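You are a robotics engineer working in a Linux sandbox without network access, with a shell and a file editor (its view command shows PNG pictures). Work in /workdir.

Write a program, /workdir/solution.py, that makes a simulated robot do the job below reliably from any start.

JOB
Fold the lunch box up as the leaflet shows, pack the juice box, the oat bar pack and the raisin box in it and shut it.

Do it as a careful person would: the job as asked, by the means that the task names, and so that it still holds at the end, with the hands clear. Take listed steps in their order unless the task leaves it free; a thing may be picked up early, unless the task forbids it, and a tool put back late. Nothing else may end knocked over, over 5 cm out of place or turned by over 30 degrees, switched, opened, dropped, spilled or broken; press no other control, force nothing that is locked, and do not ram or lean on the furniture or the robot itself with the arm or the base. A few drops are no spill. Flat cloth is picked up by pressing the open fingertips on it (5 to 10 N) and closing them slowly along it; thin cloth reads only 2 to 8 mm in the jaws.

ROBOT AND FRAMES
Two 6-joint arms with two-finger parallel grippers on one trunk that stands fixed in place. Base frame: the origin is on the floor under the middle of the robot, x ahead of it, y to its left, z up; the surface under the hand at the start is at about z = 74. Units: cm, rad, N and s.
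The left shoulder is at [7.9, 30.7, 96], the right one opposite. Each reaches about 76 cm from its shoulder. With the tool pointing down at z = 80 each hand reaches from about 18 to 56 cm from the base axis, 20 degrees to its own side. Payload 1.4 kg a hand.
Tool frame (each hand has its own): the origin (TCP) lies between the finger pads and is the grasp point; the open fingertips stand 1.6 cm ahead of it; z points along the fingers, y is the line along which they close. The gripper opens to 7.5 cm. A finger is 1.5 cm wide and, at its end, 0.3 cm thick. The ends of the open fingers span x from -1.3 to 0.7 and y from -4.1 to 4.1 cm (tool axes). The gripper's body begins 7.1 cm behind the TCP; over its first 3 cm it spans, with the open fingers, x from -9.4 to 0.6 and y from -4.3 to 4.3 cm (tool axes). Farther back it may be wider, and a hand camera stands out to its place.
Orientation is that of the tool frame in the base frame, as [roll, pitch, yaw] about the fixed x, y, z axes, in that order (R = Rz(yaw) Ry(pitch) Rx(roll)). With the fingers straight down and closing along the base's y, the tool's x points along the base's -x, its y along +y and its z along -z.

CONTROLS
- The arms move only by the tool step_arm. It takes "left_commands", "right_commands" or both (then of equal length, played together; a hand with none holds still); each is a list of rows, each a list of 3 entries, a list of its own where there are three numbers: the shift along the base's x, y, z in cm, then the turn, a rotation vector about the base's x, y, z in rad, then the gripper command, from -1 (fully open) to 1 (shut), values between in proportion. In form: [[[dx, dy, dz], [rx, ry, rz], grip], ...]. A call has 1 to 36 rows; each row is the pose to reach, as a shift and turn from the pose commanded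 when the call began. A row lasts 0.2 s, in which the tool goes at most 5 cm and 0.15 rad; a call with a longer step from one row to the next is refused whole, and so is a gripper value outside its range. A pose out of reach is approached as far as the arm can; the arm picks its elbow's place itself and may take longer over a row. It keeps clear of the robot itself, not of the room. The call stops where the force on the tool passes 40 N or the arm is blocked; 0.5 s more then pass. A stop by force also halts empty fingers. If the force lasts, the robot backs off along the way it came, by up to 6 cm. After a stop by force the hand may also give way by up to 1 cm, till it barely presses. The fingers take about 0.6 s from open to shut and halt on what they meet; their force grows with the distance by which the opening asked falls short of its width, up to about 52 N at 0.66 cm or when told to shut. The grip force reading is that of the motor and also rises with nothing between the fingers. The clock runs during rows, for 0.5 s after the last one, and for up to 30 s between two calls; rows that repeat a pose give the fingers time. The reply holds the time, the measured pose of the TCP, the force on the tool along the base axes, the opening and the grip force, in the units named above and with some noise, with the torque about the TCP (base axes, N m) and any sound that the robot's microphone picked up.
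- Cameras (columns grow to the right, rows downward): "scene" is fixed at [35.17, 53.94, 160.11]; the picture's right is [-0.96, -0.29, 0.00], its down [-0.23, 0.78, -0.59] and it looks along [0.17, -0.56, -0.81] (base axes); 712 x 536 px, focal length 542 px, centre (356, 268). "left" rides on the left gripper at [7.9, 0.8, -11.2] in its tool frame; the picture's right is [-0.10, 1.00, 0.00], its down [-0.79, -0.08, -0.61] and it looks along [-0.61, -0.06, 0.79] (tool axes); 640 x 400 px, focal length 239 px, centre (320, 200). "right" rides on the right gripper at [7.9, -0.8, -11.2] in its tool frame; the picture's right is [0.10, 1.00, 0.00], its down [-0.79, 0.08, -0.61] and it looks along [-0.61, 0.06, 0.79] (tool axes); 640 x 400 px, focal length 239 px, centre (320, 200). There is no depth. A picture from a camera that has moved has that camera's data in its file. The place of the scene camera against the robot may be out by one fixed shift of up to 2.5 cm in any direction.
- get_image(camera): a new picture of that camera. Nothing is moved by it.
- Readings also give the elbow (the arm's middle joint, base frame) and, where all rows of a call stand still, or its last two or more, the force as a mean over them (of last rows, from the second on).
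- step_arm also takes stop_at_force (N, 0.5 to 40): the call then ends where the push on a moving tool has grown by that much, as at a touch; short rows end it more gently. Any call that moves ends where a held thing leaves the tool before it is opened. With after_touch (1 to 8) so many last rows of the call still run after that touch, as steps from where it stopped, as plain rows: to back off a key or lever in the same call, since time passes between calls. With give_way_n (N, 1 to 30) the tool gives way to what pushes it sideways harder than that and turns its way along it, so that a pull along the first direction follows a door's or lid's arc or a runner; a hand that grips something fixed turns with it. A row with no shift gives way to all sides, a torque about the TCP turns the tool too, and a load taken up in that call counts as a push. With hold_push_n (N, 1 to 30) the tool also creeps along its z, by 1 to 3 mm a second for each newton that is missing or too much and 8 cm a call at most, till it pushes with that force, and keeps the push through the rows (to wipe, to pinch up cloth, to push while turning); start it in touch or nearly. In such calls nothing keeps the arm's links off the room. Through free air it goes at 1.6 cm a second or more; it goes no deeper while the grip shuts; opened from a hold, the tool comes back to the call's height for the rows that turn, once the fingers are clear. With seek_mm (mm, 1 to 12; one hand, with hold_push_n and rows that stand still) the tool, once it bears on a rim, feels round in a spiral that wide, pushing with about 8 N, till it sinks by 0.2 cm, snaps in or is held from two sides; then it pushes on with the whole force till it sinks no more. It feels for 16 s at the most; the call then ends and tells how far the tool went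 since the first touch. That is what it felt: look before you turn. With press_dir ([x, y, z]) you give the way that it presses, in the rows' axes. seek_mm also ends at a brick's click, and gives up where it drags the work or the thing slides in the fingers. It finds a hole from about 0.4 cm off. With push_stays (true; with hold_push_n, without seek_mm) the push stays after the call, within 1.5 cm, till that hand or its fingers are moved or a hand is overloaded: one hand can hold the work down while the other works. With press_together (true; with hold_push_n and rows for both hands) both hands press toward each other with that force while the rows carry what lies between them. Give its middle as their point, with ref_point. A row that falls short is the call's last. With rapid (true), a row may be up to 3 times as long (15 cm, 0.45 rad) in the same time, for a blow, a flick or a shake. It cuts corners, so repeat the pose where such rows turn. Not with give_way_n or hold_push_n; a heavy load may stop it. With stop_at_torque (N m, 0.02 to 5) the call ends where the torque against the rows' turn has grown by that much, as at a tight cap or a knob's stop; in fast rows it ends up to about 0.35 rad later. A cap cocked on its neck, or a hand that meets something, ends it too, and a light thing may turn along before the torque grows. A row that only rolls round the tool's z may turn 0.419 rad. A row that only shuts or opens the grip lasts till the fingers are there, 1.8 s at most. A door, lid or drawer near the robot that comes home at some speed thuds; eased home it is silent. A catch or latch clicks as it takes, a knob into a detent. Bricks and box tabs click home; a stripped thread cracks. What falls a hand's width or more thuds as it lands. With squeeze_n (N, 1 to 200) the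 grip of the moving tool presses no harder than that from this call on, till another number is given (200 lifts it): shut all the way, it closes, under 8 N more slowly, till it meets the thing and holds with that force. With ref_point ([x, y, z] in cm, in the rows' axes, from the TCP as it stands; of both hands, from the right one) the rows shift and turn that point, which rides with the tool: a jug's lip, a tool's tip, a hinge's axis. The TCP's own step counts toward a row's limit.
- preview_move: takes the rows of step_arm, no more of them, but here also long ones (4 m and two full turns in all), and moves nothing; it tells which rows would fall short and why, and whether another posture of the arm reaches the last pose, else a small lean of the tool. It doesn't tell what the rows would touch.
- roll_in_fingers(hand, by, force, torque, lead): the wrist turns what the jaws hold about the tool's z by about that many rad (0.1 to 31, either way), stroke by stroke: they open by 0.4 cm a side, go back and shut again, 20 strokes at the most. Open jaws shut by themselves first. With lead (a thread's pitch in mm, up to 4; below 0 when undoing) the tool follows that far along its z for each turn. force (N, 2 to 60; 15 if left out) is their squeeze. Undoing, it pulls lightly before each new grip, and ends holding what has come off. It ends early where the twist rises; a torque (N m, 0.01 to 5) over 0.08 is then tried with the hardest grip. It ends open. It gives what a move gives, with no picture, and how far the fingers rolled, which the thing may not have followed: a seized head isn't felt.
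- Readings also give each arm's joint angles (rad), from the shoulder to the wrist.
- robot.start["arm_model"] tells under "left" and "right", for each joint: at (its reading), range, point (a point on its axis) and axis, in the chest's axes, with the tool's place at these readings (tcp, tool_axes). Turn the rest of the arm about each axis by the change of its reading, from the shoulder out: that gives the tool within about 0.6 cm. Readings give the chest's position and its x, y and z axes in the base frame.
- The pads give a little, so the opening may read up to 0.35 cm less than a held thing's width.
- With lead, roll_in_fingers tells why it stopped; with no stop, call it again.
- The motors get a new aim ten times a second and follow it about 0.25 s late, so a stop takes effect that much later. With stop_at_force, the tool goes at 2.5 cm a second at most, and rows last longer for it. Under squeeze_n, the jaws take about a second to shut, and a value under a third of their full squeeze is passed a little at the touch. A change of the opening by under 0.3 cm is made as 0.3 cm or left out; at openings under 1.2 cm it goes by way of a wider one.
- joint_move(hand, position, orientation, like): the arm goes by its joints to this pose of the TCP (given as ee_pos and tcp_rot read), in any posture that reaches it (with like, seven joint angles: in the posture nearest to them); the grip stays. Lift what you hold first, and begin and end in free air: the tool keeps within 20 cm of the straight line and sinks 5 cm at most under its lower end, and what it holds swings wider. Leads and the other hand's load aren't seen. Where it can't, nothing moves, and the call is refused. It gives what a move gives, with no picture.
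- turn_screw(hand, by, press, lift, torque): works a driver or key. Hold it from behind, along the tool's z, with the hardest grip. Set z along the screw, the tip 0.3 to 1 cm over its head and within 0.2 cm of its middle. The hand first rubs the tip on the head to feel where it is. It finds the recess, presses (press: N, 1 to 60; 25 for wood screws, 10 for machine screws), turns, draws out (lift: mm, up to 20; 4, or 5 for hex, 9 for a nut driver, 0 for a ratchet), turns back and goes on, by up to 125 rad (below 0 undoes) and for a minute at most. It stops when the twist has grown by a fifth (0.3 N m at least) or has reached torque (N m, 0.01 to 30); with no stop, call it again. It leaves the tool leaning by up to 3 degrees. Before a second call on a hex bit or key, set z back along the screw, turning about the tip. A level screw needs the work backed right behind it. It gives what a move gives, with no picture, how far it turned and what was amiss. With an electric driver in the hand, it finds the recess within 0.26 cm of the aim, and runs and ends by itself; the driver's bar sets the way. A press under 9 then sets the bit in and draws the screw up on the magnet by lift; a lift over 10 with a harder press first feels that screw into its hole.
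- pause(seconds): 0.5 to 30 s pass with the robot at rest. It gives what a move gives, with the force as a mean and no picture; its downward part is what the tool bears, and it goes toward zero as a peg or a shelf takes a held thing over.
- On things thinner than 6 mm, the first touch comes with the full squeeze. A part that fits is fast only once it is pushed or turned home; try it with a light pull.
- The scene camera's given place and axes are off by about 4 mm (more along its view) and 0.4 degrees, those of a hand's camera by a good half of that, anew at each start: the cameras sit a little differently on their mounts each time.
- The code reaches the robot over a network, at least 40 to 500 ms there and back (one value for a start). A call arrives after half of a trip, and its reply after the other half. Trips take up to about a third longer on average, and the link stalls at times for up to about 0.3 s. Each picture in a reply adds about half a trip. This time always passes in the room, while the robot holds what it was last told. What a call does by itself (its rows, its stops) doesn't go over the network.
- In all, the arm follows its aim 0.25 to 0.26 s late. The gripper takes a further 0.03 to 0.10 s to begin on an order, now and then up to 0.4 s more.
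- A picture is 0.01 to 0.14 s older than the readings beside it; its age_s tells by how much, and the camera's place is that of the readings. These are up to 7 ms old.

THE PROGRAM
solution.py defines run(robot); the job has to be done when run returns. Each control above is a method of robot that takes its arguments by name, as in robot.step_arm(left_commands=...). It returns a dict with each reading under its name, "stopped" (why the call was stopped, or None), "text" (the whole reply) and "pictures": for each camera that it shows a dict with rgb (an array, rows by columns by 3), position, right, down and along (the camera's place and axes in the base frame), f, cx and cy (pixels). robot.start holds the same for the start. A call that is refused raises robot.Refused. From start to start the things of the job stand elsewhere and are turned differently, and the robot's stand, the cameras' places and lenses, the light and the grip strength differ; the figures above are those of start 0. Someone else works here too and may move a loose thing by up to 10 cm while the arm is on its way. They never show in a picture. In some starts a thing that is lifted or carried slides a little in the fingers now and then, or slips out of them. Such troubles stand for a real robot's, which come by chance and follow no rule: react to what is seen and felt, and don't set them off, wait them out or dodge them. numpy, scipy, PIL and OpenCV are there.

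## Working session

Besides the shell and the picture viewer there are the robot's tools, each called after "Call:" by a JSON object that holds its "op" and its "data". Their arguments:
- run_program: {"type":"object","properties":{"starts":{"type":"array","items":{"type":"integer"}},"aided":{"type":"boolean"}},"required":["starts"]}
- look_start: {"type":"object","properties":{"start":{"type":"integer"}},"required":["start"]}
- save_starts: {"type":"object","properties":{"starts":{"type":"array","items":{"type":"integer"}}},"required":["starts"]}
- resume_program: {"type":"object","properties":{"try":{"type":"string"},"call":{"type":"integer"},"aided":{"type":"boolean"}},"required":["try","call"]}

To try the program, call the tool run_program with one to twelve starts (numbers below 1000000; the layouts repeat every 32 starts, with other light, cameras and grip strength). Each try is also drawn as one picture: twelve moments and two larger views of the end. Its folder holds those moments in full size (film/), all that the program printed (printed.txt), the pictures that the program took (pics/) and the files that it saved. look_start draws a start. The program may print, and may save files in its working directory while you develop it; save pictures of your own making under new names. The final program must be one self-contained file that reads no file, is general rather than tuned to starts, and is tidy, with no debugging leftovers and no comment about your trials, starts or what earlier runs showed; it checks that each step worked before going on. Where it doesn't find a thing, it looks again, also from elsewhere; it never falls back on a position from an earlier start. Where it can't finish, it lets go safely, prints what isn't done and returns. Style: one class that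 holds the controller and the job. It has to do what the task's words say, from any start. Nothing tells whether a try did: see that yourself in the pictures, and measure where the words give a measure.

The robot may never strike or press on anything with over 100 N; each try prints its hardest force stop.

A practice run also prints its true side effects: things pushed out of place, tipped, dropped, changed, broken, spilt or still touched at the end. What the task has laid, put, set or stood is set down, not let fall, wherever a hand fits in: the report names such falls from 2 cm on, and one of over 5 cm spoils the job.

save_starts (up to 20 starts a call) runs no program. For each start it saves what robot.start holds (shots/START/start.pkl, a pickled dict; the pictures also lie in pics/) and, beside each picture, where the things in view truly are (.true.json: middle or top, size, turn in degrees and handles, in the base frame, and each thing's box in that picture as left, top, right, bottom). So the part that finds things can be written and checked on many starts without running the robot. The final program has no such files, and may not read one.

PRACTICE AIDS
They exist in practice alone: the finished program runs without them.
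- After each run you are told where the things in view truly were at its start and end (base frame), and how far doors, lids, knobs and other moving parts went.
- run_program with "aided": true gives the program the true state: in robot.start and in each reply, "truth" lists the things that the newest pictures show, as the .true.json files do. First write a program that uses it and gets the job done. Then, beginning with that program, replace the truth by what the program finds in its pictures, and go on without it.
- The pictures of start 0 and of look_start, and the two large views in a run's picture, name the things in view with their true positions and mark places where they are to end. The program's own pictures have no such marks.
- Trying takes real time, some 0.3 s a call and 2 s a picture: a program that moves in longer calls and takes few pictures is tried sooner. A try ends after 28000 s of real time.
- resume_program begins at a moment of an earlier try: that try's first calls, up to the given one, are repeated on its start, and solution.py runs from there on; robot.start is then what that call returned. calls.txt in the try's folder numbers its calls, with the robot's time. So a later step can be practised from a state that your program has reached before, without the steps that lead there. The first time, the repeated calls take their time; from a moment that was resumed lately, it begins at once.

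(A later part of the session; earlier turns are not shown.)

```bash
cd /workdir; ls; ls src dev; wc -l src/*.py; ls runs/101_start402; cat runs/101_start402/log.txt | tail -80
```

```text
__pycache__
dev
mk
mont
pics
runs
shots
solution.py
src
src_bak_088
src_bak_090
src_bak_093
src_bak_096
start0
dev:
all.py
arms.py
body.py
body2.py
cal.pkl
coll.py
drop.py
droplib.py
e1.py
e2.py
e3.py
e4.py
e5.py
f1.py
f2.py
f3.py
f4.py
f5.py
f6.py
f7.py
f8.py
g1.py
g2.py
g3.py
g4.py
geo0.py
h1.py
h2.py
h3.py
kin.py
leaflet.pkl
lib0.py
o1.txt
o2.txt
off.py
opt.py
opt2.py
packs.pkl
poses.pkl
scenes0.png
scenes1.png
scenes2.png
scenes3.png
showfit.py
span.py
stiff.py
t1.py
t10.py
t11.py
t12.py
t13.py
t14.py
t15.py
t16.py
t17.py
t18.py
t19.py
t2.py
t20.py
t21.py
t22.py
t23.py
t24.py
t25.py
t26.py
t27.py
t3.py
t30.py
t31.py
t32.py
t33.py
t34.py
t35.py
t36.py
t37.py
t38.py
t4.py
t40.py
t41.py
t42.py
t43.py
t44.py
t5.py
t6.py
t7.py
t8.py
top.py
v.png
v1.png
v2.png
vis.py

src:
a_geom.py
b_vis.py
c_core.py
d_job.py
e_fold.py
f_pack.py
g_steps.py
y_run.py
z_dev.py
   344 src/a_geom.py
   193 src/b_vis.py
   367 src/c_core.py
    95 src/d_job.py
   525 src/e_fold.py
   179 src/f_pack.py
    70 src/g_steps.py
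     4 src/y_run.py
   112 src/z_dev.py
  1889 total
calls.txt
ck_0.pkl
ck_1.pkl
ck_2.pkl
ck_3.pkl
ck_4.pkl
film
film.png
log.pkl
log.txt
pics
printed.txt
solution.py
trace.txt
 sight 140 r [51.4 -4.  69.6  1. ] miss 0.38 (53.2 -2.5 75.0 yaw 69.0 t0)
 sight 142 r [53.5 -3.  69.1  1. ] miss 0.14 (53.2 -2.5 75.0 yaw 69.0 t0)
 sight 150 r [ 51.2 -29.2  88.9   1. ] miss 0.17 (51.3 -28.7 75.0 yaw 89.0 t0)
== 2 the far side call 150 t 387 real 551 cpu 36
 look 153 l 102/105 box [ 47.9  24.7 -16.7] (47.9 24.9 -17.0 t0) 
 look 159 l 118/118 box [ 41.7  17.9 -14.9] (41.7 18.2 -15.0 t0) 
 look 160 r 245/275 box [ 41.7  18.  -15. ] (41.7 18.2 -15.0 t0) 
 look 163 r 133/145 box [ 41.7  18.  -15. ] (41.7 18.2 -15.0 t0) 
   ! 166 {'stopped': 'stopped in row 4 (right hand): the arm was blocked; the commanded pose is now the measured one'}
   ! 167 {'stopped': 'stopped in row 3 (right hand): the arm was blocked; the commanded pose is now the measured one'}
   ! 168 {'stopped': 'stopped in row 2 (right hand): the arm was blocked; the commanded pose is now the measured one'}
Trouble with the far side: the card could not be pressed down
 decide 177 True [ 41.7  17.9 -14.9] (41.7 18.2 -15.0) S+=-0(0.1)
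 look 179 r 166/181 box [ 41.7  18.  -15. ] (41.7 18.2 -15.0 t0) 
   ! 182 {'stopped': 'stopped in row 4 (right hand): the arm was blocked (hand on something outside); the commanded pose is now the measure
   ! 183 {'stopped': 'stopped in row 3 (right hand): the arm was blocked; the commanded pose is now the measured one'}
   ! 184 {'stopped': 'stopped in row 3 (right hand): the arm was blocked; the commanded pose is now the measured one'}
Trouble with the far side: the card could not be pressed down
 decide 193 True [ 41.8  18.  -14.9] (41.8 18.2 -15.0) S+=-1(0.1)
 look 195 l 104/105 box [ 41.7  18.  -14.9] (41.8 18.2 -15.0 t0) 
 look 201 l 110/111 box [ 40.8  16.5 -14.9] (40.8 16.7 -15.0 t0) 
 look 202 r 225/248 box [ 40.7  16.6 -15.1] (40.8 16.7 -15.0 t0) 
 look 205 r 151/166 box [ 40.7  16.5 -15. ] (40.8 16.7 -15.0 t0) 
   ! 208 {'stopped': 'stopped in row 4 (right hand): the arm was blocked; the commanded pose is now the measured one'}
   ! 209 {'stopped': 'stopped in row 3 (right hand): the arm was blocked; the commanded pose is now the measured one'}
   ! 210 {'stopped': 'stopped in row 3 (right hand): the arm was blocked; the commanded pose is now the measured one'}
Trouble with the far side: the card could not be pressed down
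 decide 219 True [ 40.7  16.4 -14.9] (40.8 16.7 -15.0) S+=-0(0.1)
 look 221 r 164/175 box [ 40.6  16.5 -15. ] (40.8 16.7 -15.0 t0) 
 look 226 l 127/146 box [ 40.7  16.4 -15. ] (40.8 16.7 -15.0 t0) 
  slip 7.5 60
 decide 236 True [ 40.7  16.4 -15. ] (40.8 16.7 -15.0) S+=28(27.8)
 look 242 l 157/173 box [ 40.3  16.5 -15.3] (40.8 16.7 -15.0 t0) S+=81(86) Ef+=-2 Eb+=-10(-0)
== 3 the near side call 245 t 697 real 1090 cpu 95
 look 247 r 119/189 box [ 40.4  16.5 -15.4] (40.8 16.7 -15.0 t0) S+=81(86) Eb+=-9(-0)
 look 252 l 110/161 box [ 40.3  16.5 -15.3] (40.8 16.7 -15.0 t0) S+=81(86) Ef-=-3(-0) Eb+=-9(-0)
  slip 7.5 36
  slip 7.5 60
 decide 262 True [ 40.9  16.5 -15.5] (41.3 16.7 -15.0) S-=33(35.2) S+=81(86.2) Eb+=-9(-0.4)
 look 268 l 97/149 box [ 40.8  16.4 -15.5] (41.3 16.7 -15.0 t0) S-=91 S+=81(86) Ef-=-16 Eb-=-10(-16) Eb+=-9(-0)
== 4 an ear call 271 t 793 real 1269 cpu 109
 look 273 r 170/243 box [ 40.9  16.5 -15.2] (41.3 16.7 -15.0 t0) S+=81(86) Eb-=-14(-16)
   ! 277 {'heard': 'thud, thud, thud'}
 look 278 l 3/102 BAD [ 40.9  16.5 -15.2] (34.7 24.3 45.0 t0) 
 look 279 r 0/29 BAD [ 40.9  16.5 -15.2] (34.7 24.3 45.0 t0) 
 look 280 s 11/243 BAD [ 40.9  16.5 -15.2] (34.7 24.3 45.0 t0) 
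Trouble with an ear: the box was lost from sight
 decide 290 False [ 40.9  16.5 -15.2] (34.7 24.3 45.0) Ef+=-1(-3.8) Eb+=-9(-0.4)
 look 291 s 4/98 BAD [24. 20. 12.] None 
 look 293 l  BAD [ 32.  36. -24.] None 
 look 296 r  BAD [40. -4. 56.] None 
 look 299 l 0/22 BAD [ 42.  26. -44.] None 
 look 302 r 43/96 BAD [24. -6. 16.] (34.7 24.3 45.0 t0) 
 look 305 l  BAD [24. 42.  0.] (34.7 24.3 45.0 t0) 
 look 308 r 10/49 BAD [28.  0. 24.] None 
Trouble with an ear: the card cannot be slid from where it lies
 decide 317 True [23.2 -1.4  1.1] (34.7 24.3 45.0) S+=97(78.1) Ef+=2(-3.8) Eb+=-9(-0.4)
Trouble with an ear: the card cannot be slid from where it lies
 decide 325 False [23.2 -1.4  1.1] (34.7 24.3 45.0) S+=97(78.1) Ef+=2(-3.8) Eb+=-9(-0.4)
 look 326 s 12/110 BAD [24. 22. 16.] (34.7 24.3 45.0 t0) 
 look 328 l 21/44 BAD [ 26.  22. 156.] (34.7 24.3 45.0 t0) 
 look 331 r  BAD [40. -2. 60.] None 
 look 334 l  BAD [ 46.  28. -44.] None 
 look 337 r 30/96 BAD [26. -4. 20.] (34.7 24.3 45.0 t0) 
 look 340 l  BAD [ 32. -16.  36.] (34.7 24.3 45.0 t0) 
 look 343 r  BAD [  40.    0. -116.] None 
 look 346 l 7/101 BAD [  40.    0. -116.] None 
 look 347 r 0/20 BAD [  40.    0. -116.] None 
 look 348 s 16/188 BAD [  40.    0. -116.] None 
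Trouble with an ear: the box was lost from sight
 decide 358 False [  40.    0. -116.] (34.7 24.3 45.0) S+=97(78.1) Ef+=2(-3.8) Eb+=-9(-0.4)
 look 359 s 7/108 BAD [24. 22. 16.] (34.7 24.3 45.0 t0) 
 look 361 l  BAD [ 36.  42. -20.] (34.7 24.3 45.0 t0) 
 look 364 r  BAD [40. -2. 60.] None 
 look 367 l  BAD [ 44.  26. -44.] None 
 look 370 r  BAD [ 36. -16.  48.] (34.7 24.3 45.0 t0) 
 look 373 l  BAD [ 32. -16.  40.] (34.7 24.3 45.0 t0) 
 look 376 r 13/43 BAD [28.  0. 24.] None 
Trouble with an ear: the card cannot be slid from where it lies
Not done: an ear, an ear, an ear, an ear, the front wall, the far wing, the near wing, the flap, the back wall, packing the juice box, packing the oat bar pack, packing the raisin box, shutting the lid
```

```bash
cd /workdir; for d in runs/101_start*; do echo == $d; grep -E "DROP|END|Trouble" $d/log.txt | cut -c1-260; done
```

```text
== runs/101_start132
Trouble with putting the juice box aside: it slipped out of the fingers
  END juice box [ 4.5 -0.6  1.6] yaw 90.0 tilt 0
  END oat bar pack [-0.3  0.4  1. ] yaw 90.0 tilt 0
  DROP raisin box -7.0 -> [ -4.7 -11.8   1. ] yaw 89.0 tilt 180
Trouble with packing the raisin box: test drop
  END raisin box [-5.3 -0.8  1.1] yaw 89.0 tilt 180
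== runs/101_start167
Trouble with the far wing: stopped in row 12 (left hand): the arm was blocked (hand on something outside); the commanded pose is now the measured one
Trouble with the far wing: stopped in row 12 (left hand): the arm was blocked (hand on something outside); the commanded pose is now the measured one
  END juice box [ 4.9 -0.3  1.6] yaw 90.0 tilt 0
  DROP oat bar pack -5.3 -> [-1.1 -5.2  5.3] yaw -90.0 tilt 64
Trouble with packing the oat bar pack: test drop
  END oat bar pack [0.  0.1 1. ] yaw -90.0 tilt 0
  END raisin box [-5.2 -0.8  1.1] yaw 89.0 tilt 0
== runs/101_start200
Trouble with putting the raisin box aside: the raisin box is not in the jaws
Trouble with the near wing: a panel's edge could not be lifted
Trouble with the near wing: a panel's edge could not be lifted
Trouble with the near wing: stopped in row 12 (left hand): the arm was blocked (hand on something outside); the commanded pose is now the measured one
  END juice box [ 4.8 -0.7  1.6] yaw 89.0 tilt 0
  DROP oat bar pack -5.9 -> [-0.9 -4.8  5.3] yaw 89.0 tilt 63
Trouble with packing the oat bar pack: test drop
== runs/101_start235
Trouble with putting the oat bar pack aside: the oat bar pack is not in the jaws
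  END juice box [ 4.5 -0.8  1.6] yaw 91.0 tilt 0
  DROP oat bar pack -2.3 -> [-0.8 -1.6  4.2] yaw 91.0 tilt 39
Trouble with packing the oat bar pack: test drop
Trouble with packing the oat bar pack: the oat bar pack is not in the jaws
Trouble with packing the oat bar pack: the oat bar pack is not in the jaws
  END oat bar pack [-1.2  0.   1. ] yaw 123.0 tilt 0
  END raisin box [-5.2 -0.8  1.1] yaw -60.0 tilt 0
== runs/101_start269
Trouble with putting the juice box aside: the juice box is not in the jaws
  END juice box [ 4.6 -0.5  1.6] yaw -88.0 tilt 0
  END oat bar pack [-0.1  0.3  1. ] yaw 90.0 tilt 0
  DROP raisin box -8.1 -> [ -4.8 -12.8   1. ] yaw -89.0 tilt 180
Trouble with packing the raisin box: test drop
  END raisin box [-5.3 -0.8  1.1] yaw -90.0 tilt 180
== runs/101_start303
  END juice box [ 4.9 -0.7  1.6] yaw 90.0 tilt 0
  END oat bar pack [0.  0.2 1. ] yaw 90.0 tilt 0
  DROP raisin box -7.3 -> [ -5.1 -12.4   1. ] yaw 91.0 tilt 180
Trouble with packing the raisin box: test drop
  END raisin box [-5.2 -0.7  1.1] yaw 89.0 tilt 180
== runs/101_start336
Trouble with an ear: the box was lost from sight
Trouble with an ear: the box was lost from sight
  END juice box [ 4.5 -0.8  1.6] yaw -89.0 tilt 0
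  END oat bar pack [-0.3  0.3  1. ] yaw -89.0 tilt 0
  DROP raisin box -1.8 -> [-5.1 -1.6  1.2] yaw 92.0 tilt 0
Trouble with packing the raisin box: test drop
  END raisin box [-5.1 -1.   1.1] yaw 90.0 tilt 0
== runs/101_start369
Trouble with the far side: stopped in row 12 (left hand): the arm was blocked (hand on something outside); the commanded pose is now the measured one
Trouble with the far side: stopped in row 12 (left hand): the arm was blocked (hand on something outside); the commanded pose is now the measured one
  END juice box [ 4.6 -0.9  1.6] yaw 89.0 tilt 0
  END oat bar pack [-0.2  0.3  1. ] yaw -90.0 tilt 0
  DROP raisin box -5.0 -> [-4.9  0.4  1.2] yaw 92.0 tilt 180
Trouble with packing the raisin box: test drop
  END raisin box [-5.1 -1.1  1.1] yaw 89.0 tilt 180
== runs/101_start402
Trouble with putting the oat bar pack aside: stopped in row 17 (right hand): the arm was blocked; the commanded pose is now the measured one
Trouble with putting the oat bar pack aside: stopped in row 17 (right hand): the arm was blocked; the commanded pose is now the measured one
Trouble with the far side: the card could not be pressed down
Trouble with the far side: the card could not be pressed down
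Trouble with the far side: the card could not be pressed down
Trouble with an ear: the box was lost from sight
Trouble with an ear: the card cannot be slid from where it lies
Trouble with an ear: the card cannot be slid from where it lies
Trouble with an ear: the box was lost from sight
Trouble with an ear: the card cannot be slid from where it lies
== runs/101_start436
  DROP juice box -5.2 -> [3.9 3.9 1.7] yaw -90.0 tilt 180
Trouble with packing the juice box: test drop
  END juice box [ 4.4 -1.2  1.6] yaw -86.0 tilt 180
  END oat bar pack [-0.3  0.1  1. ] yaw -88.0 tilt 0
  END raisin box [-5.5 -0.4  1.1] yaw 92.0 tilt 0
== runs/101_start64
Trouble with the far side: the box is not where it was
  END juice box [ 4.6 -0.7  1.6] yaw 90.0 tilt 0
  END oat bar pack [-0.1  0.   1. ] yaw 90.0 tilt 0
  DROP raisin box -1.0 -> [-4.6 -1.1  1.2] yaw -89.0 tilt 0
Trouble with packing the raisin box: test drop
  END raisin box [-5.4 -0.9  1.1] yaw -92.0 tilt 0
== runs/101_start98
  DROP juice box -4.4 -> [4.  2.9 1.7] yaw 84.0 tilt 180
Trouble with packing the juice box: test drop
  END juice box [ 4.4 -1.1  1.6] yaw 93.0 tilt 180
  END oat bar pack [-0.3  0.1  1. ] yaw -88.0 tilt 0
  END raisin box [-5.5 -0.8  1.1] yaw -88.0 tilt 0
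```

```bash
cd /workdir; cat src/c_core.py src/d_job.py
```

```text
# ---------------------------------------------------------------- the filter's state

SPREADS = []


def add_state(*spreads):
    SPREADS.extend(spreads)
    return np.arange(len(SPREADS) - len(spreads), len(SPREADS))


BOX = add_state(2.0, 2.0, 4.0)  # x, y and the turn in degrees
CREASES = add_state(*[0.3] * len(PANELS))  # degrees
OFFSETS = {h: add_state(*np.radians([0.5, 0.7, 0.7, 3.5, 1.5, 2.5])) for h in HANDS}  # true joints less their readings
SHIFT = {h: add_state(0.4, 0.3, 0.6) for h in HANDS}
LOCAL = {h: add_state(0.007, 0.007, 0.007, 0.15, 0.15, 0.15) for h in HANDS}  # what holds only near one posture
MOUNT = {h: add_state(0.004, 0.004, 0.004, 0.2, 0.2, 0.2) for h in HANDS}  # a camera's turn and shift
MOUNT["scene"] = add_state(0.006, 0.006, 0.006, 1.2, 1.2, 1.2)
SPREADS = np.array(SPREADS)

TRIES = 5


class Failed(Exception):
    """A step could not be done."""


class GaveUp(Exception):
    """A step failed again and again."""


class LunchBoxJob:
    carrying = None
    sounds = ""
    trunk_margin = 0.0
    retries = 0

    def __init__(self, robot):
        self.robot = robot
        self.reading = robot.start
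        self.state, self.cov = np.zeros(len(SPREADS)), np.diag(SPREADS**2)
        self.aim, self.sent, self.joints, self.lag, self.camera_in_tool, self.pictured_at = {}, {}, {}, {}, {}, {}
        self.bare, self.packs, self.laid_in, self.holds_tried = np.zeros(MAP.shape[:2], bool), {}, set(), []
        self.gains = {camera: white_balance(picture["rgb"]) for camera, picture in robot.start["pictures"].items()}
        for hand in HANDS:
            self.take_over(hand, OPEN)
            place, axes = self.sent[hand]
            view = self.view_of(robot.start["pictures"][hand])
            self.camera_in_tool[hand] = (view.eye - place) @ axes, axes.T @ view.axes
            self.pictured_at[hand] = self.joints[hand]

    # ------------------------------------------------------------ moving

    def true_pose(self, hand, joints, state):
        place, axes = forward(hand, joints + state[OFFSETS[hand]])
        return place + self.hand_shift(hand, state), matrix_of(state[LOCAL[hand][:3]]) @ axes

    @staticmethod
    def hand_shift(hand, state):
        """A wrist offset barely moves the TCP with the arm straight ahead, hence the term in x."""
        return state[SHIFT[hand]] + state[LOCAL[hand][3:]] + (27 * state[OFFSETS[hand][3]], 0, -0.45)

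    def joints_for(self, hand, aim):
        place = tcp_of(aim) - self.hand_shift(hand, self.state)
        joints, spare = inverse(hand, place, matrix_of(-self.state[LOCAL[hand][:3]]) @ aim.axes)
        return joints - self.state[OFFSETS[hand]], spare

    def can_reach(self, hand, aim):
        joints, spare = self.joints_for(hand, aim)
        in_range = (joints > JOINT_LOW + 0.04).all() and (joints < JOINT_HIGH - 0.04).all()
        if spare < 1.0 or not in_range:
            return False
        return all(trunk_room(hand, *forward(hand, q)) > self.trunk_margin for q in (joints, joints + give(hand, joints, aim)))

    def read_pose(self, hand):
        return np.array(self.reading[hand + "_ee_pos"]), Rotation.from_euler("xyz", self.reading[hand + "_tcp_rot"]).as_matrix()

    def where(self, hand, offset=0.0):
        """Where the tip truly is, and the tool's axes."""
        place, axes = self.true_pose(hand, inverse(hand, *self.read_pose(hand))[0], self.state)
        return fingertip(place, axes, offset), axes

    def take_over(self, hand, opening):
        """Go on from where the hand has come to rest."""
        self.sent[hand] = self.read_pose(hand)
        self.joints[hand], self.lag[hand] = inverse(hand, *self.sent[hand])[0], np.zeros(6)
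        self.aim[hand] = Aim(*self.where(hand), opening)

    def check_command(self, hand):
        """A stop may leave the robot's command off the one reckoned here; in free air the readings show by how much."""
        if np.linalg.norm(self.where(hand, self.aim[hand].offset)[0] - self.aim[hand].tip) > 0.4:
            self.sent[hand] = forward(hand, inverse(hand, *self.read_pose(hand))[0] + self.lag[hand])

    def between(self, hand, start, end, count):
        """Aims on the straight line to `end`; the tool turns as the joints would turn it."""
        a, b = (inverse(hand, tcp_of(aim), aim.axes)[0] for aim in (start, end))
        aims = []
        for part in np.arange(1, count) / count:
            mixed = Aim(*(p + (q - p) * part for p, q in zip(start, end)))
            aims.append(mixed._replace(axes=forward(hand, a + (b - a) * part)[1]))
        return aims + [end]

    def rows_needed(self, hand, start, end, speed):
        axes = [start.axes] + [aim.axes for aim in self.between(hand, start, end, 4)]
        swing = 4 * max(np.linalg.norm(rotvec_of(b @ a.T)) for a, b in zip(axes, axes[1:]))
        needs = np.linalg.norm(tcp_of(end) - tcp_of(start)) / speed, swing / 0.12, abs(end.opening - start.opening) / 2.5, np.linalg.norm(end.push - start.push) / (3 * min(speed, 2))
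        return max(1, int(np.ceil(max(needs))))

    def command_for(self, hand, aim):
        """The pose to send: past the aim by the joints' friction, and by their give under the wanted push."""
        joints = self.joints_for(hand, aim)[0]
        self.lag[hand] = np.clip(self.lag[hand] + joints - self.joints[hand], -FRICTION_LAG, FRICTION_LAG)
        self.joints[hand] = joints
        return forward(hand, np.clip(joints + give(hand, joints, aim) + self.lag[hand], JOINT_LOW, JOINT_HIGH))

    def claimed(self, hand, aims):
        """The spheres of an arm at these aims: where it truly is, and where it is told to be."""
        true, told = [], []
        for aim in aims:
            joints = self.joints_for(hand, aim)[0]
            place, axes = forward(hand, joints + give(hand, joints, aim))
            true.append(spheres(hand, aim))
            told.append(spheres(hand, Aim(fingertip(place, axes), axes, aim.opening)))
        return np.vstack(true), np.vstack(told)

    def move(self, paths, speed=3.5, rest=0, **options):
        """Take each hand through its list of aims, the hands in step, at `speed` cm a row."""
        aims = {hand: [self.aim[hand]] for hand in paths}
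        for k in range(max(map(len, paths.values()))):
            ends = {hand: path[min(k, len(path) - 1)] for hand, path in paths.items()}
            count = max(self.rows_needed(hand, aims[hand][-1], end, speed) for hand, end in ends.items())
            for hand, end in ends.items():
                aims[hand] += self.between(hand, aims[hand][-1], end, count)
        rows = [dict(zip(aims, row)) for row in zip(*aims.values())][1:]
        rows = [{hand: (*self.command_for(hand, aim), aim) for hand, aim in row.items()} for row in rows + rows[-1:] * rest]
        while rows:
            rows = self.short_steps(rows)
            rows = rows[self.send(rows[:36], options) :]

    def short_steps(self, rows):
        """The rows of poses, with more put in wherever a step is longer than the robot allows or comes down on the table."""
        result, last = [], {hand: (*self.sent[hand], self.aim[hand]) for hand in HANDS}
        for row in rows:
            steps = {h: (row[h][0] - last[h][0], rotvec_of(row[h][1] @ last[h][1].T)) for h in row}
            needs = [max(np.linalg.norm(shift) / 4.9, np.linalg.norm(spin) / 0.148) for shift, spin in steps.values()]
            needs += [(last[h][2].tip[2] - aim.tip[2]) / LANDING_STEP for h, (*_, aim) in row.items() if aim.tip[2] < TABLE + 1.6]
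            count = int(max(needs)) + 1
            for part in np.arange(1, count + 1) / count:
                result.append({h: (last[h][0] + part * shift, matrix_of(part * spin) @ last[h][1], row[h][2]) for h, (shift, spin) in steps.items()})
            last = row
        return result

    def send(self, rows, options):
        """Play the rows and tell how many were done. Card that springs from between the fingers is no reason to stop."""
        calls = {}
        for hand in rows[0]:
            origin, origin_axes = self.sent[hand]
            calls[hand + "_commands"] = [
                [(place - origin).tolist(), rotvec_of(axes @ origin_axes.T).tolist(), float(1 - 2 * aim.opening / OPEN)]
                for place, axes, aim in (row[hand] for row in rows)
            ]
        self.reading = self.robot.step_arm(**calls, **options)
        self.sounds += self.reading.get("heard", "")
        stopped = self.reading["stopped"]
        trouble = stopped or next((f"{key}: {self.reading[key]}" for key in self.reading if "out of reach" in key), "")
        self.trunk_margin += 0.8 * ("robot's body" in self.reading["text"])
        row = re.search(r"row (\d+)", stopped or "")
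        done = min(len(rows), int(row.group(1))) if row else len(rows)
        for hand, (place, axes, aim) in rows[done - 1].items():
            self.sent[hand], self.aim[hand] = (place, axes), aim
        idle = {hand: [aim] for hand, aim in self.aim.items() if hand not in rows[0] and aim.push.any()}
        for hand in HANDS if stopped else rows[0] if trouble else ():
            self.take_over(hand, self.aim[hand].opening)
        if "left the tool" in trouble and self.carrying:
            self.carrying = None
            raise Failed("it slipped out of the fingers")
        if trouble and "left the tool" not in trouble:
            raise Failed(trouble)
        if stopped and idle:  # a stop also ends the other hand's push
            self.move(idle, speed=2)
        return done

    def wait(self, seconds):
        for part in np.diff(np.r_[np.arange(0, seconds, 30), seconds]):
            self.reading = self.robot.pause(seconds=float(max(part, 0.5)))

    def route(self, hand, end, height):
        """The aims that take a hand up to `height` above the table, across and down to `end`."""
        start = self.aim[hand]._replace(push=NO_PUSH)
        over = [aim._replace(tip=np.append(aim.tip[:2], max(aim.tip[2], TABLE + height)), push=NO_PUSH) for aim in (start, end)]
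        return [start, *over, end]

    # ------------------------------------------------------------ the box's frame

    @property
    def angles(self):
        return self.state[CREASES]

    def at(self, u, v, w=0.0):
        x, y, yaw = self.state[BOX]
        return turn(2, np.radians(yaw)) @ (u, v, w) + (x, y, TABLE)

    def in_box_frame(self, point):
        return (point - self.at(0, 0)) @ turn(2, np.radians(self.state[BOX[2]]))

    def outline(self):
        return folded_samples(self.angles)[0] @ turn(2, np.radians(self.state[BOX[2]])).T + self.at(0, 0)

    def balls(self, hand, aim):
        balls = spheres(hand, aim)
        return np.c_[self.in_box_frame(balls[:, :3]), balls[:, 3]]

    def pose(self, hand, spot, facing, towards=0.0, lean=0.0, opening=0.0, push=NO_PUSH):
        """An aim given in the box's frame."""
        yaw = self.state[BOX[2]]
        return self.within_reach(hand, Aim(self.at(*spot), tool_axes(facing + yaw, towards + yaw, lean), opening, turn(2, np.radians(yaw)) @ push))

    def within_reach(self, hand, aim):
        """The aim, with the fingers leaning as far as the arm needs to get there: outward, or off the trunk."""
        for lean, towards in product(range(0, 70, 2), (bearing(aim.tip - shoulder(hand)), 180)):
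            leant = aim._replace(axes=leaning(towards, lean) @ aim.axes)
            if self.can_reach(hand, leant):
                return leant
        raise Failed(f"the {hand} hand cannot reach {aim.tip.round(1)}")

    def travel(self, hand, end, height=9, **options):
        """Bring a hand to `end` by the way that keeps clearest of the other arm and the card."""
        other, routes = self.balls(OTHER[hand], self.aim[OTHER[hand]]), []
        for rise, aside in product((0, -4, 4, 9), (0, 8)):
            start, up, over, _ = self.route(hand, end, height + rise)
            routes.append([start, up, over._replace(tip=over.tip + (0, aside * SIGN[hand], 0)), end])

        def room(route):
            aims = [aim for a, b in zip(route[1:], route[2:]) for aim in self.between(hand, a, b, 8)]
            if not all(self.can_reach(hand, aim) for aim in aims):
                return -np.inf
            balls = np.vstack([self.balls(hand, aim) for aim in aims])
            return min(gap_between(balls, other), gap_to_card(balls, self.angles) + 2.5, 3.5)

        self.move({hand: max(routes, key=room)}, **options)

    # ------------------------------------------------------------ looking

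    @staticmethod
    def view_of(picture):
        axes = np.array([picture["right"], picture["down"], picture["along"]], float).T
        u, _, vt = np.linalg.svd(axes)
        return View(picture["rgb"], np.array(picture["position"], float), u @ vt, picture["f"], np.array([picture["cx"], picture["cy"]]) - 0.5)

    def picture(self, camera):
        """A new picture, with its camera where the readings put it."""
        view = self.view_of(self.robot.get_image(camera=camera)["pictures"][camera])
        view = view._replace(rgb=view.rgb * self.gains[camera])
        if camera in HANDS:
            joints = self.joints_behind(camera, view)
            kept = np.exp(-np.linalg.norm(joints - self.pictured_at[camera]) / 0.7)
            self.pictured_at[camera], local = joints, LOCAL[camera]
            self.state[local] *= kept
            self.cov[local] *= kept
            self.cov[:, local] *= kept
            self.cov[local, local] += (1 - kept**2) * SPREADS[local] ** 2
        return view

    def joints_behind(self, hand, view):
        eye, axes = self.camera_in_tool[hand]
        tool = view.axes @ axes.T
        return inverse(hand, view.eye - tool @ eye, tool)[0]

    def corrected(self, camera, view, state):
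        """The view with its camera where it truly is."""
        mount = state[MOUNT[camera]]
        if camera == "scene":
            return view._replace(eye=view.eye + mount[3:], axes=matrix_of(mount[:3]) @ view.axes)
        eye, axes = self.camera_in_tool[camera]
        place, tool = self.true_pose(camera, self.joints_behind(camera, view), state)
        return view._replace(eye=place + tool @ (eye + mount[3:]), axes=tool @ matrix_of(mount[:3]) @ axes)

    def seen_from_box(self, camera, view, state):
        view, box = self.corrected(camera, view, state), turn(2, np.radians(state[BOX[2]]))
        return view._replace(eye=(view.eye - (*state[BOX[:2]], TABLE)) @ box, axes=box.T @ view.axes)

    def absorb(self, slope, change, information):
        """Update the filter from the fitted `change` of quantities that depend on the state by `slope`."""
        cov = slope @ self.cov @ slope.T
        gain = self.cov @ slope.T @ np.linalg.inv(cov)
        self.state += gain @ change
        self.cov -= gain @ (cov - np.linalg.inv(np.linalg.inv(cov) + information)) @ gain.T
        self.cov = (self.cov + self.cov.T) / 2

    def expect(self, index, value, spread):
        """Forget what is known of some entries of the state in favour of a guess."""
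        self.state[index] = value
        self.cov[index], self.cov[:, index] = 0, 0
        self.cov[index, index] = np.square(spread)

    def loosen(self, shift, spin):
        """The box may have slid by about `shift` cm and `spin` degrees."""
        self.cov[BOX, BOX] += np.square([shift, shift, spin])

    def fit_view(self, camera, view):
        """The fit of the box to a picture, and how its unknowns depend on the state."""
        seen = self.seen_from_box(camera, view, self.state)

        def unknowns(state):
            other = self.seen_from_box(camera, view, state)
            return np.r_[rotvec_of(other.axes @ seen.axes.T), other.eye, state[CREASES]]

        slope = jacobian(unknowns, self.state)
        return fit_box(seen, self.angles, slope @ self.cov @ slope.T, np.vstack([self.balls(hand, self.aim[hand])[:-10] for hand in HANDS])), slope

    def measure(self, camera, view):
        """Update the filter from a picture and return the fit, if any. If the box isn't where it was, search round there for it."""
        fit, slope = self.fit_view(camera, view)
        if fit.match < 0.75:
            state, cov = self.state.copy(), self.cov.copy()
            grid = [state[i] + np.arange(-span, span + 1, step) for i, span, step in zip(BOX, (14, 14, 44), (2, 2, 4))]
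            self.expect(BOX, search_box(self.corrected(camera, view, state), self.angles, *grid), (1.5, 1.5, 3.5))
            anew = self.fit_view(camera, view)
            if anew[0].match > max(fit.match + 0.1, 0.65):
                fit, slope = anew
            else:
                self.state, self.cov = state, cov
        if fit.match < 0.6:
            return None
        self.absorb(slope, fit.change, fit.information)
        return fit

    def decide(self, views, panels, stances):
        """Measure from the cameras' `views`, with the creases of `panels` near whichever of the stances fits them best."""
        state, cov, outcomes = self.state, self.cov, []
        for stance in stances:
            self.state, self.cov = state.copy(), cov.copy()
            self.expect(CREASES[panels], stance, np.clip(np.abs(stance) / 2.2, 2, 11))
            fits = list(filter(None, (self.measure(camera, view) for camera, view in views.items())))
            if fits:
                outcomes.append((sum(fit.support for fit in fits), self.state, self.cov))
        _, self.state, self.cov = max(outcomes, key=lambda outcome: outcome[0], default=(0, state, cov))
        return bool(outcomes)

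    def look(self, camera):
        return self.measure(camera, self.picture(camera))

    def see(self, *cameras):
        """Look at the box with the first of these cameras that makes it out, or else with any other."""
        if not any(self.look(camera) for camera in dict.fromkeys((*cameras, *HANDS, "scene"))):
            raise Failed("the box was lost from sight")

    def find_fingertips(self, hand, views):
        """Calibrate a hand camera's mount on the tips of the open fingers, dark in all of `views`."""
        brightest = np.max([view.rgb.mean(2) for view in views], 0)
        eye, axes = self.camera_in_tool[hand]

        def tips(state):
            mount = state[MOUNT[hand]]
            view = views[0]._replace(eye=eye + mount[3:], axes=matrix_of(mount[:3]) @ axes)
            return project(view, np.array([[0.53, -3.97, 1.6], [0.53, 3.97, 1.6]])).ravel()

        found = []
        for column, row in np.rint(tips(self.state)).astype(int).reshape(2, 2):
            window = brightest[row - 16 : row + 24, column - 16 : column + 17]
            dark = window < (np.percentile(window, 5) + np.median(window)) / 2
            top = np.argmax(dark.sum(1) >= 2)
            found += [column - 16 + np.nonzero(dark[top : top + 4])[1].mean(), row - 16 + top]
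        miss, slope = found - tips(self.state), jacobian(tips, self.state)
        if np.abs(miss).max() < 15:
            cov = slope @ self.cov @ slope.T
            self.absorb(slope, cov @ np.linalg.solve(cov + 0.5 * np.eye(4), miss), 2 * np.eye(4))

    # ------------------------------------------------------------ getting ready

    @staticmethod
    def parked(hand):
        return Aim(np.array([26.0, 42.0 * SIGN[hand], TABLE + 20]), tool_axes(0), OPEN)

    def park(self, *hands):
        away = [hand for hand in hands if np.linalg.norm(self.aim[hand].tip - self.parked(hand).tip) > 1]
        if away:
            self.move({hand: self.route(hand, self.parked(hand), 12) for hand in away}, rest=2)
        for hand in away:
            self.check_command(hand)

    def lookout(self, hand, spot, height=13, facing=0):
        """An aim from which a hand's camera sees the table round `spot` (x, y)."""
        reach = np.append(spot[:2], TABLE + height) - shoulder(hand)
        outward, distance = bearing(reach), np.hypot(*reach[:2])
        tip = shoulder(hand) + reach + heading(outward) * (np.clip(distance - 3, 24, 52) - distance)
        return self.within_reach(hand, Aim(tip, tool_axes(outward + facing, outward, 12), OPEN))

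    def find_box(self):
        """Search the whole table for the box: with the fixed camera, then from several places with the hands'."""
        self.park(*HANDS)
        for camera, spot in [("scene", None)] + [(hand, (42, y)) for y in (15, 0, 30) for hand in HANDS]:
            if spot:
                self.travel(camera, self.lookout(camera, spot, 22), 22, rest=3)
            view = self.picture(camera)
            grid = np.arange(24, 66, 2), np.arange(-16, 46, 2), np.arange(-180, 180, 4)
            self.expect(BOX, search_box(self.corrected(camera, view, self.state), self.angles, *grid), (3, 3, 5))
            found = self.measure(camera, view)
            if spot:
                self.park(camera)
            if found:
                return
        raise Failed("the lunch box was not found")

    def inspect(self, panel):
        """Look at the box from two sides to tell how a panel stands; tells whether the box was made out."""
        spot, height, views = self.at(*0.6 * PANELS[panel].outline.mean(0)), 26 if self.angles[BACK] > 20 else 20, {}
        for hand in HANDS:
            self.travel(hand, self.lookout(hand, spot + (0, 6 * SIGN[hand], 0), height), height + 2, rest=3)
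            views[hand] = self.picture(hand)
            self.park(hand)
        return self.decide(views, *STANCES[panel])

    def calibrate(self, hand):
        """Look at the flat blank from several postures of an arm; returns the pictures."""
        views, seen = [], 0
        for shift, height, facing in ((0, 17, 0), (4, 11, 65), (-4, 12, -65), (-8, 8, 0)):
            self.move({hand: [self.lookout(hand, self.at(0, 4) + (0, shift, 0), height, facing)]}, rest=3)
            views.append(self.picture(hand))
            seen += bool(self.measure(hand, views[-1]))
        self.find_fingertips(hand, views)
        if seen < 3:
            raise Failed(f"the {hand} hand's camera did not make out the blank")
        return views

    def survey(self):
        """Find the blank, calibrate both arms on it, and chart the table and the packs."""
        self.find_box()
        for hand in HANDS:
            for view in self.calibrate(hand):
                self.chart(hand, view)
            self.move({hand: [self.lookout(hand, (42, 28 * SIGN[hand]), 20)]}, rest=3)
            self.chart(hand, self.picture(hand))
            self.park(hand)
        view = self.picture("scene")
        self.measure("scene", view)
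        self.chart("scene", view)
        self.draw_bounds()

    def chart(self, camera, view):
        """Note the bare table and the packs that a picture shows."""
        view = self.corrected(camera, view, self.state)
        self.bare |= bare_table(view)
        for pack in PACKS:
            sighting = fit_pack(view, pack)
            if sighting and sighting.miss < self.packs.get(pack, Sighting(None, 3)).miss:
                self.packs[pack] = sighting

    def draw_bounds(self):
        """From the chart, find the table's near edge, its right end, and for each y the x at which the leaflet begins."""
        self.edge = MAP_X[np.argmax(self.bare.sum(1) > 12)] - 0.5
        self.right_end = MAP_Y[np.argmax(self.bare[MAP_X < 60].sum(0) > 8)]
        things = [block(pack, place, 6) for pack, (place, _) in self.packs.items()] + [self.outline()]
        free = self.bare.astype(np.uint8)
        for points in things:
            cv2.fillConvexPoly(free, cv2.convexHull(np.int32(np.rint(points[:, 1::-1] - (MAP_Y[0], MAP_X[0])))), 1)
        taken = grow(~grow(free, 5), 5) & (MAP[..., 0] > 46) | (MAP[..., 0] == MAP_X[-1])
        self.foot = median_filter(MAP_X[taken.argmax(0)], 7)

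    def room_behind(self, points):
        """How far these points may go along x before one of them meets the leaflet."""
        return (np.interp(points[:, 1], MAP_Y, self.foot) - points[:, 0]).min()
```

```bash
cd /workdir; head -c 6000 runs/101_start402/log.txt; echo; grep -n "" runs/101_start402/calls.txt | sed -n '268,282p' | cut -c1-250
```

```text
== 0 finding the blank call 0 t 0 real 0 cpu 1
 look 2 s 280/332 box [ 47.8  23.8 -16.7] (47.9 24.9 -17.0 t0) 
 look 4 l 193/203 box [ 47.8  24.2 -16.6] (47.9 24.9 -17.0 t0) 
 look 6 l 147/158 box [ 47.7  24.6 -16.7] (47.9 24.9 -17.0 t0) 
 look 8 l 169/191 box [ 47.8  24.7 -16.7] (47.9 24.9 -17.0 t0) 
 look 10 l 143/152 box [ 47.8  24.8 -16.7] (47.9 24.9 -17.0 t0) 
 look 15 r 233/260 box [ 47.8  24.4 -16.7] (47.9 24.9 -17.0 t0) 
 look 17 r 168/200 box [ 47.9  24.5 -16.7] (47.9 24.9 -17.0 t0) 
 look 19 r 153/290 BAD [ 47.9  24.5 -16.7] (47.9 24.9 -17.0 t0) 
 look 21 r 189/231 box [ 47.9  24.5 -16.7] (47.9 24.9 -17.0 t0) 
 look 25 s 268/324 box [ 48.   24.6 -16.6] (47.9 24.9 -17.0 t0) 
 edge 31.5 end -47.0 foot [89. 89. 89. 89. 89. 77. 80. 74. 76. 80.] {'j': (array([ 62., -17.,  53.,   2.]), np.float64(0.3)), 'o': (array([ 73., -10.,  88.,   1.]), np.float64(0.5)), 'r': (array([53., -3., 69.,  1.]), np.float64(0.1))}
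== 1 making room call 25 t 63 real 105 cpu 15
 sight 27 j [ 60.9 -17.2  56.6   1.5] miss 0.29 (61.9 -16.4 75.5 yaw -124.0 t0)
 sight 29 j [ 62.4 -17.2  56.3   1.5] miss 0.12 (61.9 -16.4 75.5 yaw -124.0 t0)
 sight 37 j [ 36.4 -29.6  90.5   1.5] miss 0.16 (36.8 -29.2 75.5 yaw -90.0 t0)
 sight 39 o [ 71.8 -10.3  78.3   0.9] miss 0.41 (73.0 -9.6 74.9 yaw 82.0 t0)
   ! 43 {'stopped': 'stopped in row 2 (right hand): the force on the tool passed its limit at 40 N (the readings are from after the stop);
 sight 48 o [ 73.3 -10.1  80.7   0.9] miss 0.45 (73.0 -9.6 74.9 yaw 82.0 t0)
 sight 50 o [73.6 -9.8 79.   0.9] miss 0.26 (73.0 -9.6 74.9 yaw 82.0 t0)
 sight 58 o [ 74.8 -14.1  87.6   0.9] miss 1.23 (59.9 -16.4 74.9 yaw 82.0 t0)
 sight 60 o [ 60.5 -17.   82.1   0.9] miss 0.20 (59.9 -16.4 74.9 yaw 82.0 t0)
 sight 62 o [ 60.5 -16.7  82.3   0.9] miss 0.20 (59.9 -16.4 74.9 yaw 82.0 t0)
 sight 70 o [ 61.5 -16.6  85.1   0.9] miss 0.30 (61.6 -15.9 74.9 yaw 87.0 t0)
 sight 72 o [ 62.  -16.3  86.4   0.9] miss 0.20 (61.6 -15.9 74.9 yaw 87.0 t0)
   ! 73 {'stopped': 'stopped in row 17 (right hand): the arm was blocked; the commanded pose is now the measured one'}
Trouble with putting the oat bar pack aside: stopped in row 17 (right hand): the arm was blocked; the commanded pose is now the measured one
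   ! 76 {'stopped': 'stopped in row 21 (right hand): the arm was blocked; the commanded pose is now the measured one'}
 decide 84 True [ 47.9  24.5 -16.7] (47.9 24.9 -17.0) 
 sight 86 o [ 61.8 -16.3  86.4   0.9] miss 0.23 (61.6 -15.9 74.9 yaw 87.0 t0)
 sight 94 o [ 61.7 -16.4  85.3   0.9] miss 0.33 (61.9 -15.8 74.9 yaw 87.0 t0)
 sight 96 o [ 62.5 -16.1  86.9   0.9] miss 0.21 (61.9 -15.8 74.9 yaw 87.0 t0)
   ! 97 {'stopped': 'stopped in row 17 (right hand): the arm was blocked; the commanded pose is now the measured one'}
Trouble with putting the oat bar pack aside: stopped in row 17 (right hand): the arm was blocked; the commanded pose is now the measured one
   ! 100 {'stopped': 'stopped in row 21 (right hand): the arm was blocked; the commanded pose is now the measured one'}
 decide 108 True [ 47.9  24.5 -16.7] (47.9 24.9 -17.0) 
 sight 110 o [ 62.6 -16.   86.5   0.9] miss 0.20 (61.9 -15.8 74.9 yaw 87.0 t0)
 sight 118 o [ 61.7 -16.4 -95.    0.9] miss 0.31 (61.9 -15.8 74.9 yaw 87.0 t0)
 sight 120 o [ 62.3 -16.2  86.8   0.9] miss 0.22 (61.9 -15.8 74.9 yaw 87.0 t0)
 sight 128 o [ 51.6 -21.2  86.5   0.9] miss 0.24 (51.7 -20.6 74.9 yaw 87.0 t0)
 sight 130 o [ 51.8 -21.3  87.    0.9] miss 0.18 (51.7 -20.6 74.9 yaw 87.0 t0)
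 sight 138 o [ 44.2 -29.9  89.8   0.9] miss 0.26 (44.5 -29.4 74.9 yaw 90.0 t0)
 sight 140 r [51.4 -4.  69.6  1. ] miss 0.38 (53.2 -2.5 75.0 yaw 69.0 t0)
 sight 142 r [53.5 -3.  69.1  1. ] miss 0.14 (53.2 -2.5 75.0 yaw 69.0 t0)
 sight 150 r [ 51.2 -29.2  88.9   1. ] miss 0.17 (51.3 -28.7 75.0 yaw 89.0 t0)
== 2 the far side call 150 t 387 real 551 cpu 36
 look 153 l 102/105 box [ 47.9  24.7 -16.7] (47.9 24.9 -17.0 t0) 
 look 159 l 118/118 box [ 41.7  17.9 -14.9] (41.7 18.2 -15.0 t0) 
 look 160 r 245/275 box [ 41.7  18.  -15. ] (41.7 18.2 -15.0 t0) 
 look 163 r 133/145 box [ 41.7  18.  -15. ] (41.7 18.2 -15.0 t0) 
   ! 166 {'stopped': 'stopped in row 4 (right hand): the arm was blocked; the commanded pose is now the measured one'}
   ! 167 {'stopped': 'stopped in row 3 (right hand): the arm was blocked; the commanded pose is now the measured one'}
   ! 168 {'stopped': 'stopped in row 2 (right hand): the arm was blocked; the commanded pose is now the measured one'}
Trouble with the far side: the card could not be pressed down
 decide 177 True [ 41.7  17.9 -14.9] (41.7 18.2 -15.0) S+=-0(0.1)
 look 179 r 166/181 box [ 41.7  18.  -15. ] (41.7 18.2 -15.0 t0) 
   ! 182 {'stopped': 'stopped in row 4 (right hand): the arm was blocked (hand on something outside); the commanded pose is now the measure
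   ! 183 {'stopped': 'stopped in row 3 (right hand): the arm was blocked; the commanded pose is now the measured one'}
   ! 184 {'stopped': 'stopped in row 3 (right hand): the arm was blocked; the commanded pose is now the measured one'}
Trouble with the far side: the card could not be pressed down
 decide 193 True [ 41.8  18.  -14.9] (41.8 18.2 -15.0) S+=-1(0.1)
 look 195 l 104/105 box [ 41.7  18.  -14.9] (41.8 18.2 -15.0 t0) 
 look 201 l 110/111 box [ 40.8  16.5 -14.9] (40.8 16.7 -15.0 t0) 
 look 202 r 225/248 box [ 40.7  16.6 -15.1] (40.8 16.7 -15.0 t0) 
 look 205 r 151/166 box [ 40.7  16.5 -15. ] (40.8 16.7 -15.0 t0) 
   ! 208 {'stopped': 'stopped in row 4 (right hand): the arm was blocked; the commanded pose is now the measured one'}
   ! 209 {'stopped': 'stopped in row 3 (right hand): the arm was blocked; the commanded pose is now the measured one'}
   ! 210 {'stopped': 'stopped in row 3 (right hand): the arm was blocked; the commanded pose is now the measured one'}
Trouble with the far side: the card could not be pressed down
 decide 219 True [ 40.7  16.4 -14.9] (40.8 16.7 -15.0) S+=-0(0.1)
 look 221 r 164/175 box [ 40.6  16.5 -15. ] (40.8 16.7 -15.0 t0) 
 look 226 l 127/146 box [ 40.7  16.4 -15
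268:268 778.6 s get_image
269:269 784.6 s step_arm
270:270 787.5 s step_arm
271:271 792.7 s step_arm
272:272 802.5 s step_arm
273:273 802.7 s get_image
274:274 806.0 s step_arm
275:275 808.0 s step_arm
276:276 809.4 s step_arm
277:277 813.9 s step_arm
278:278 814.2 s get_image
279:279 816.5 s get_image
280:280 818.8 s get_image
281:281 822.6 s step_arm
282:282 827.2 s step_arm
```

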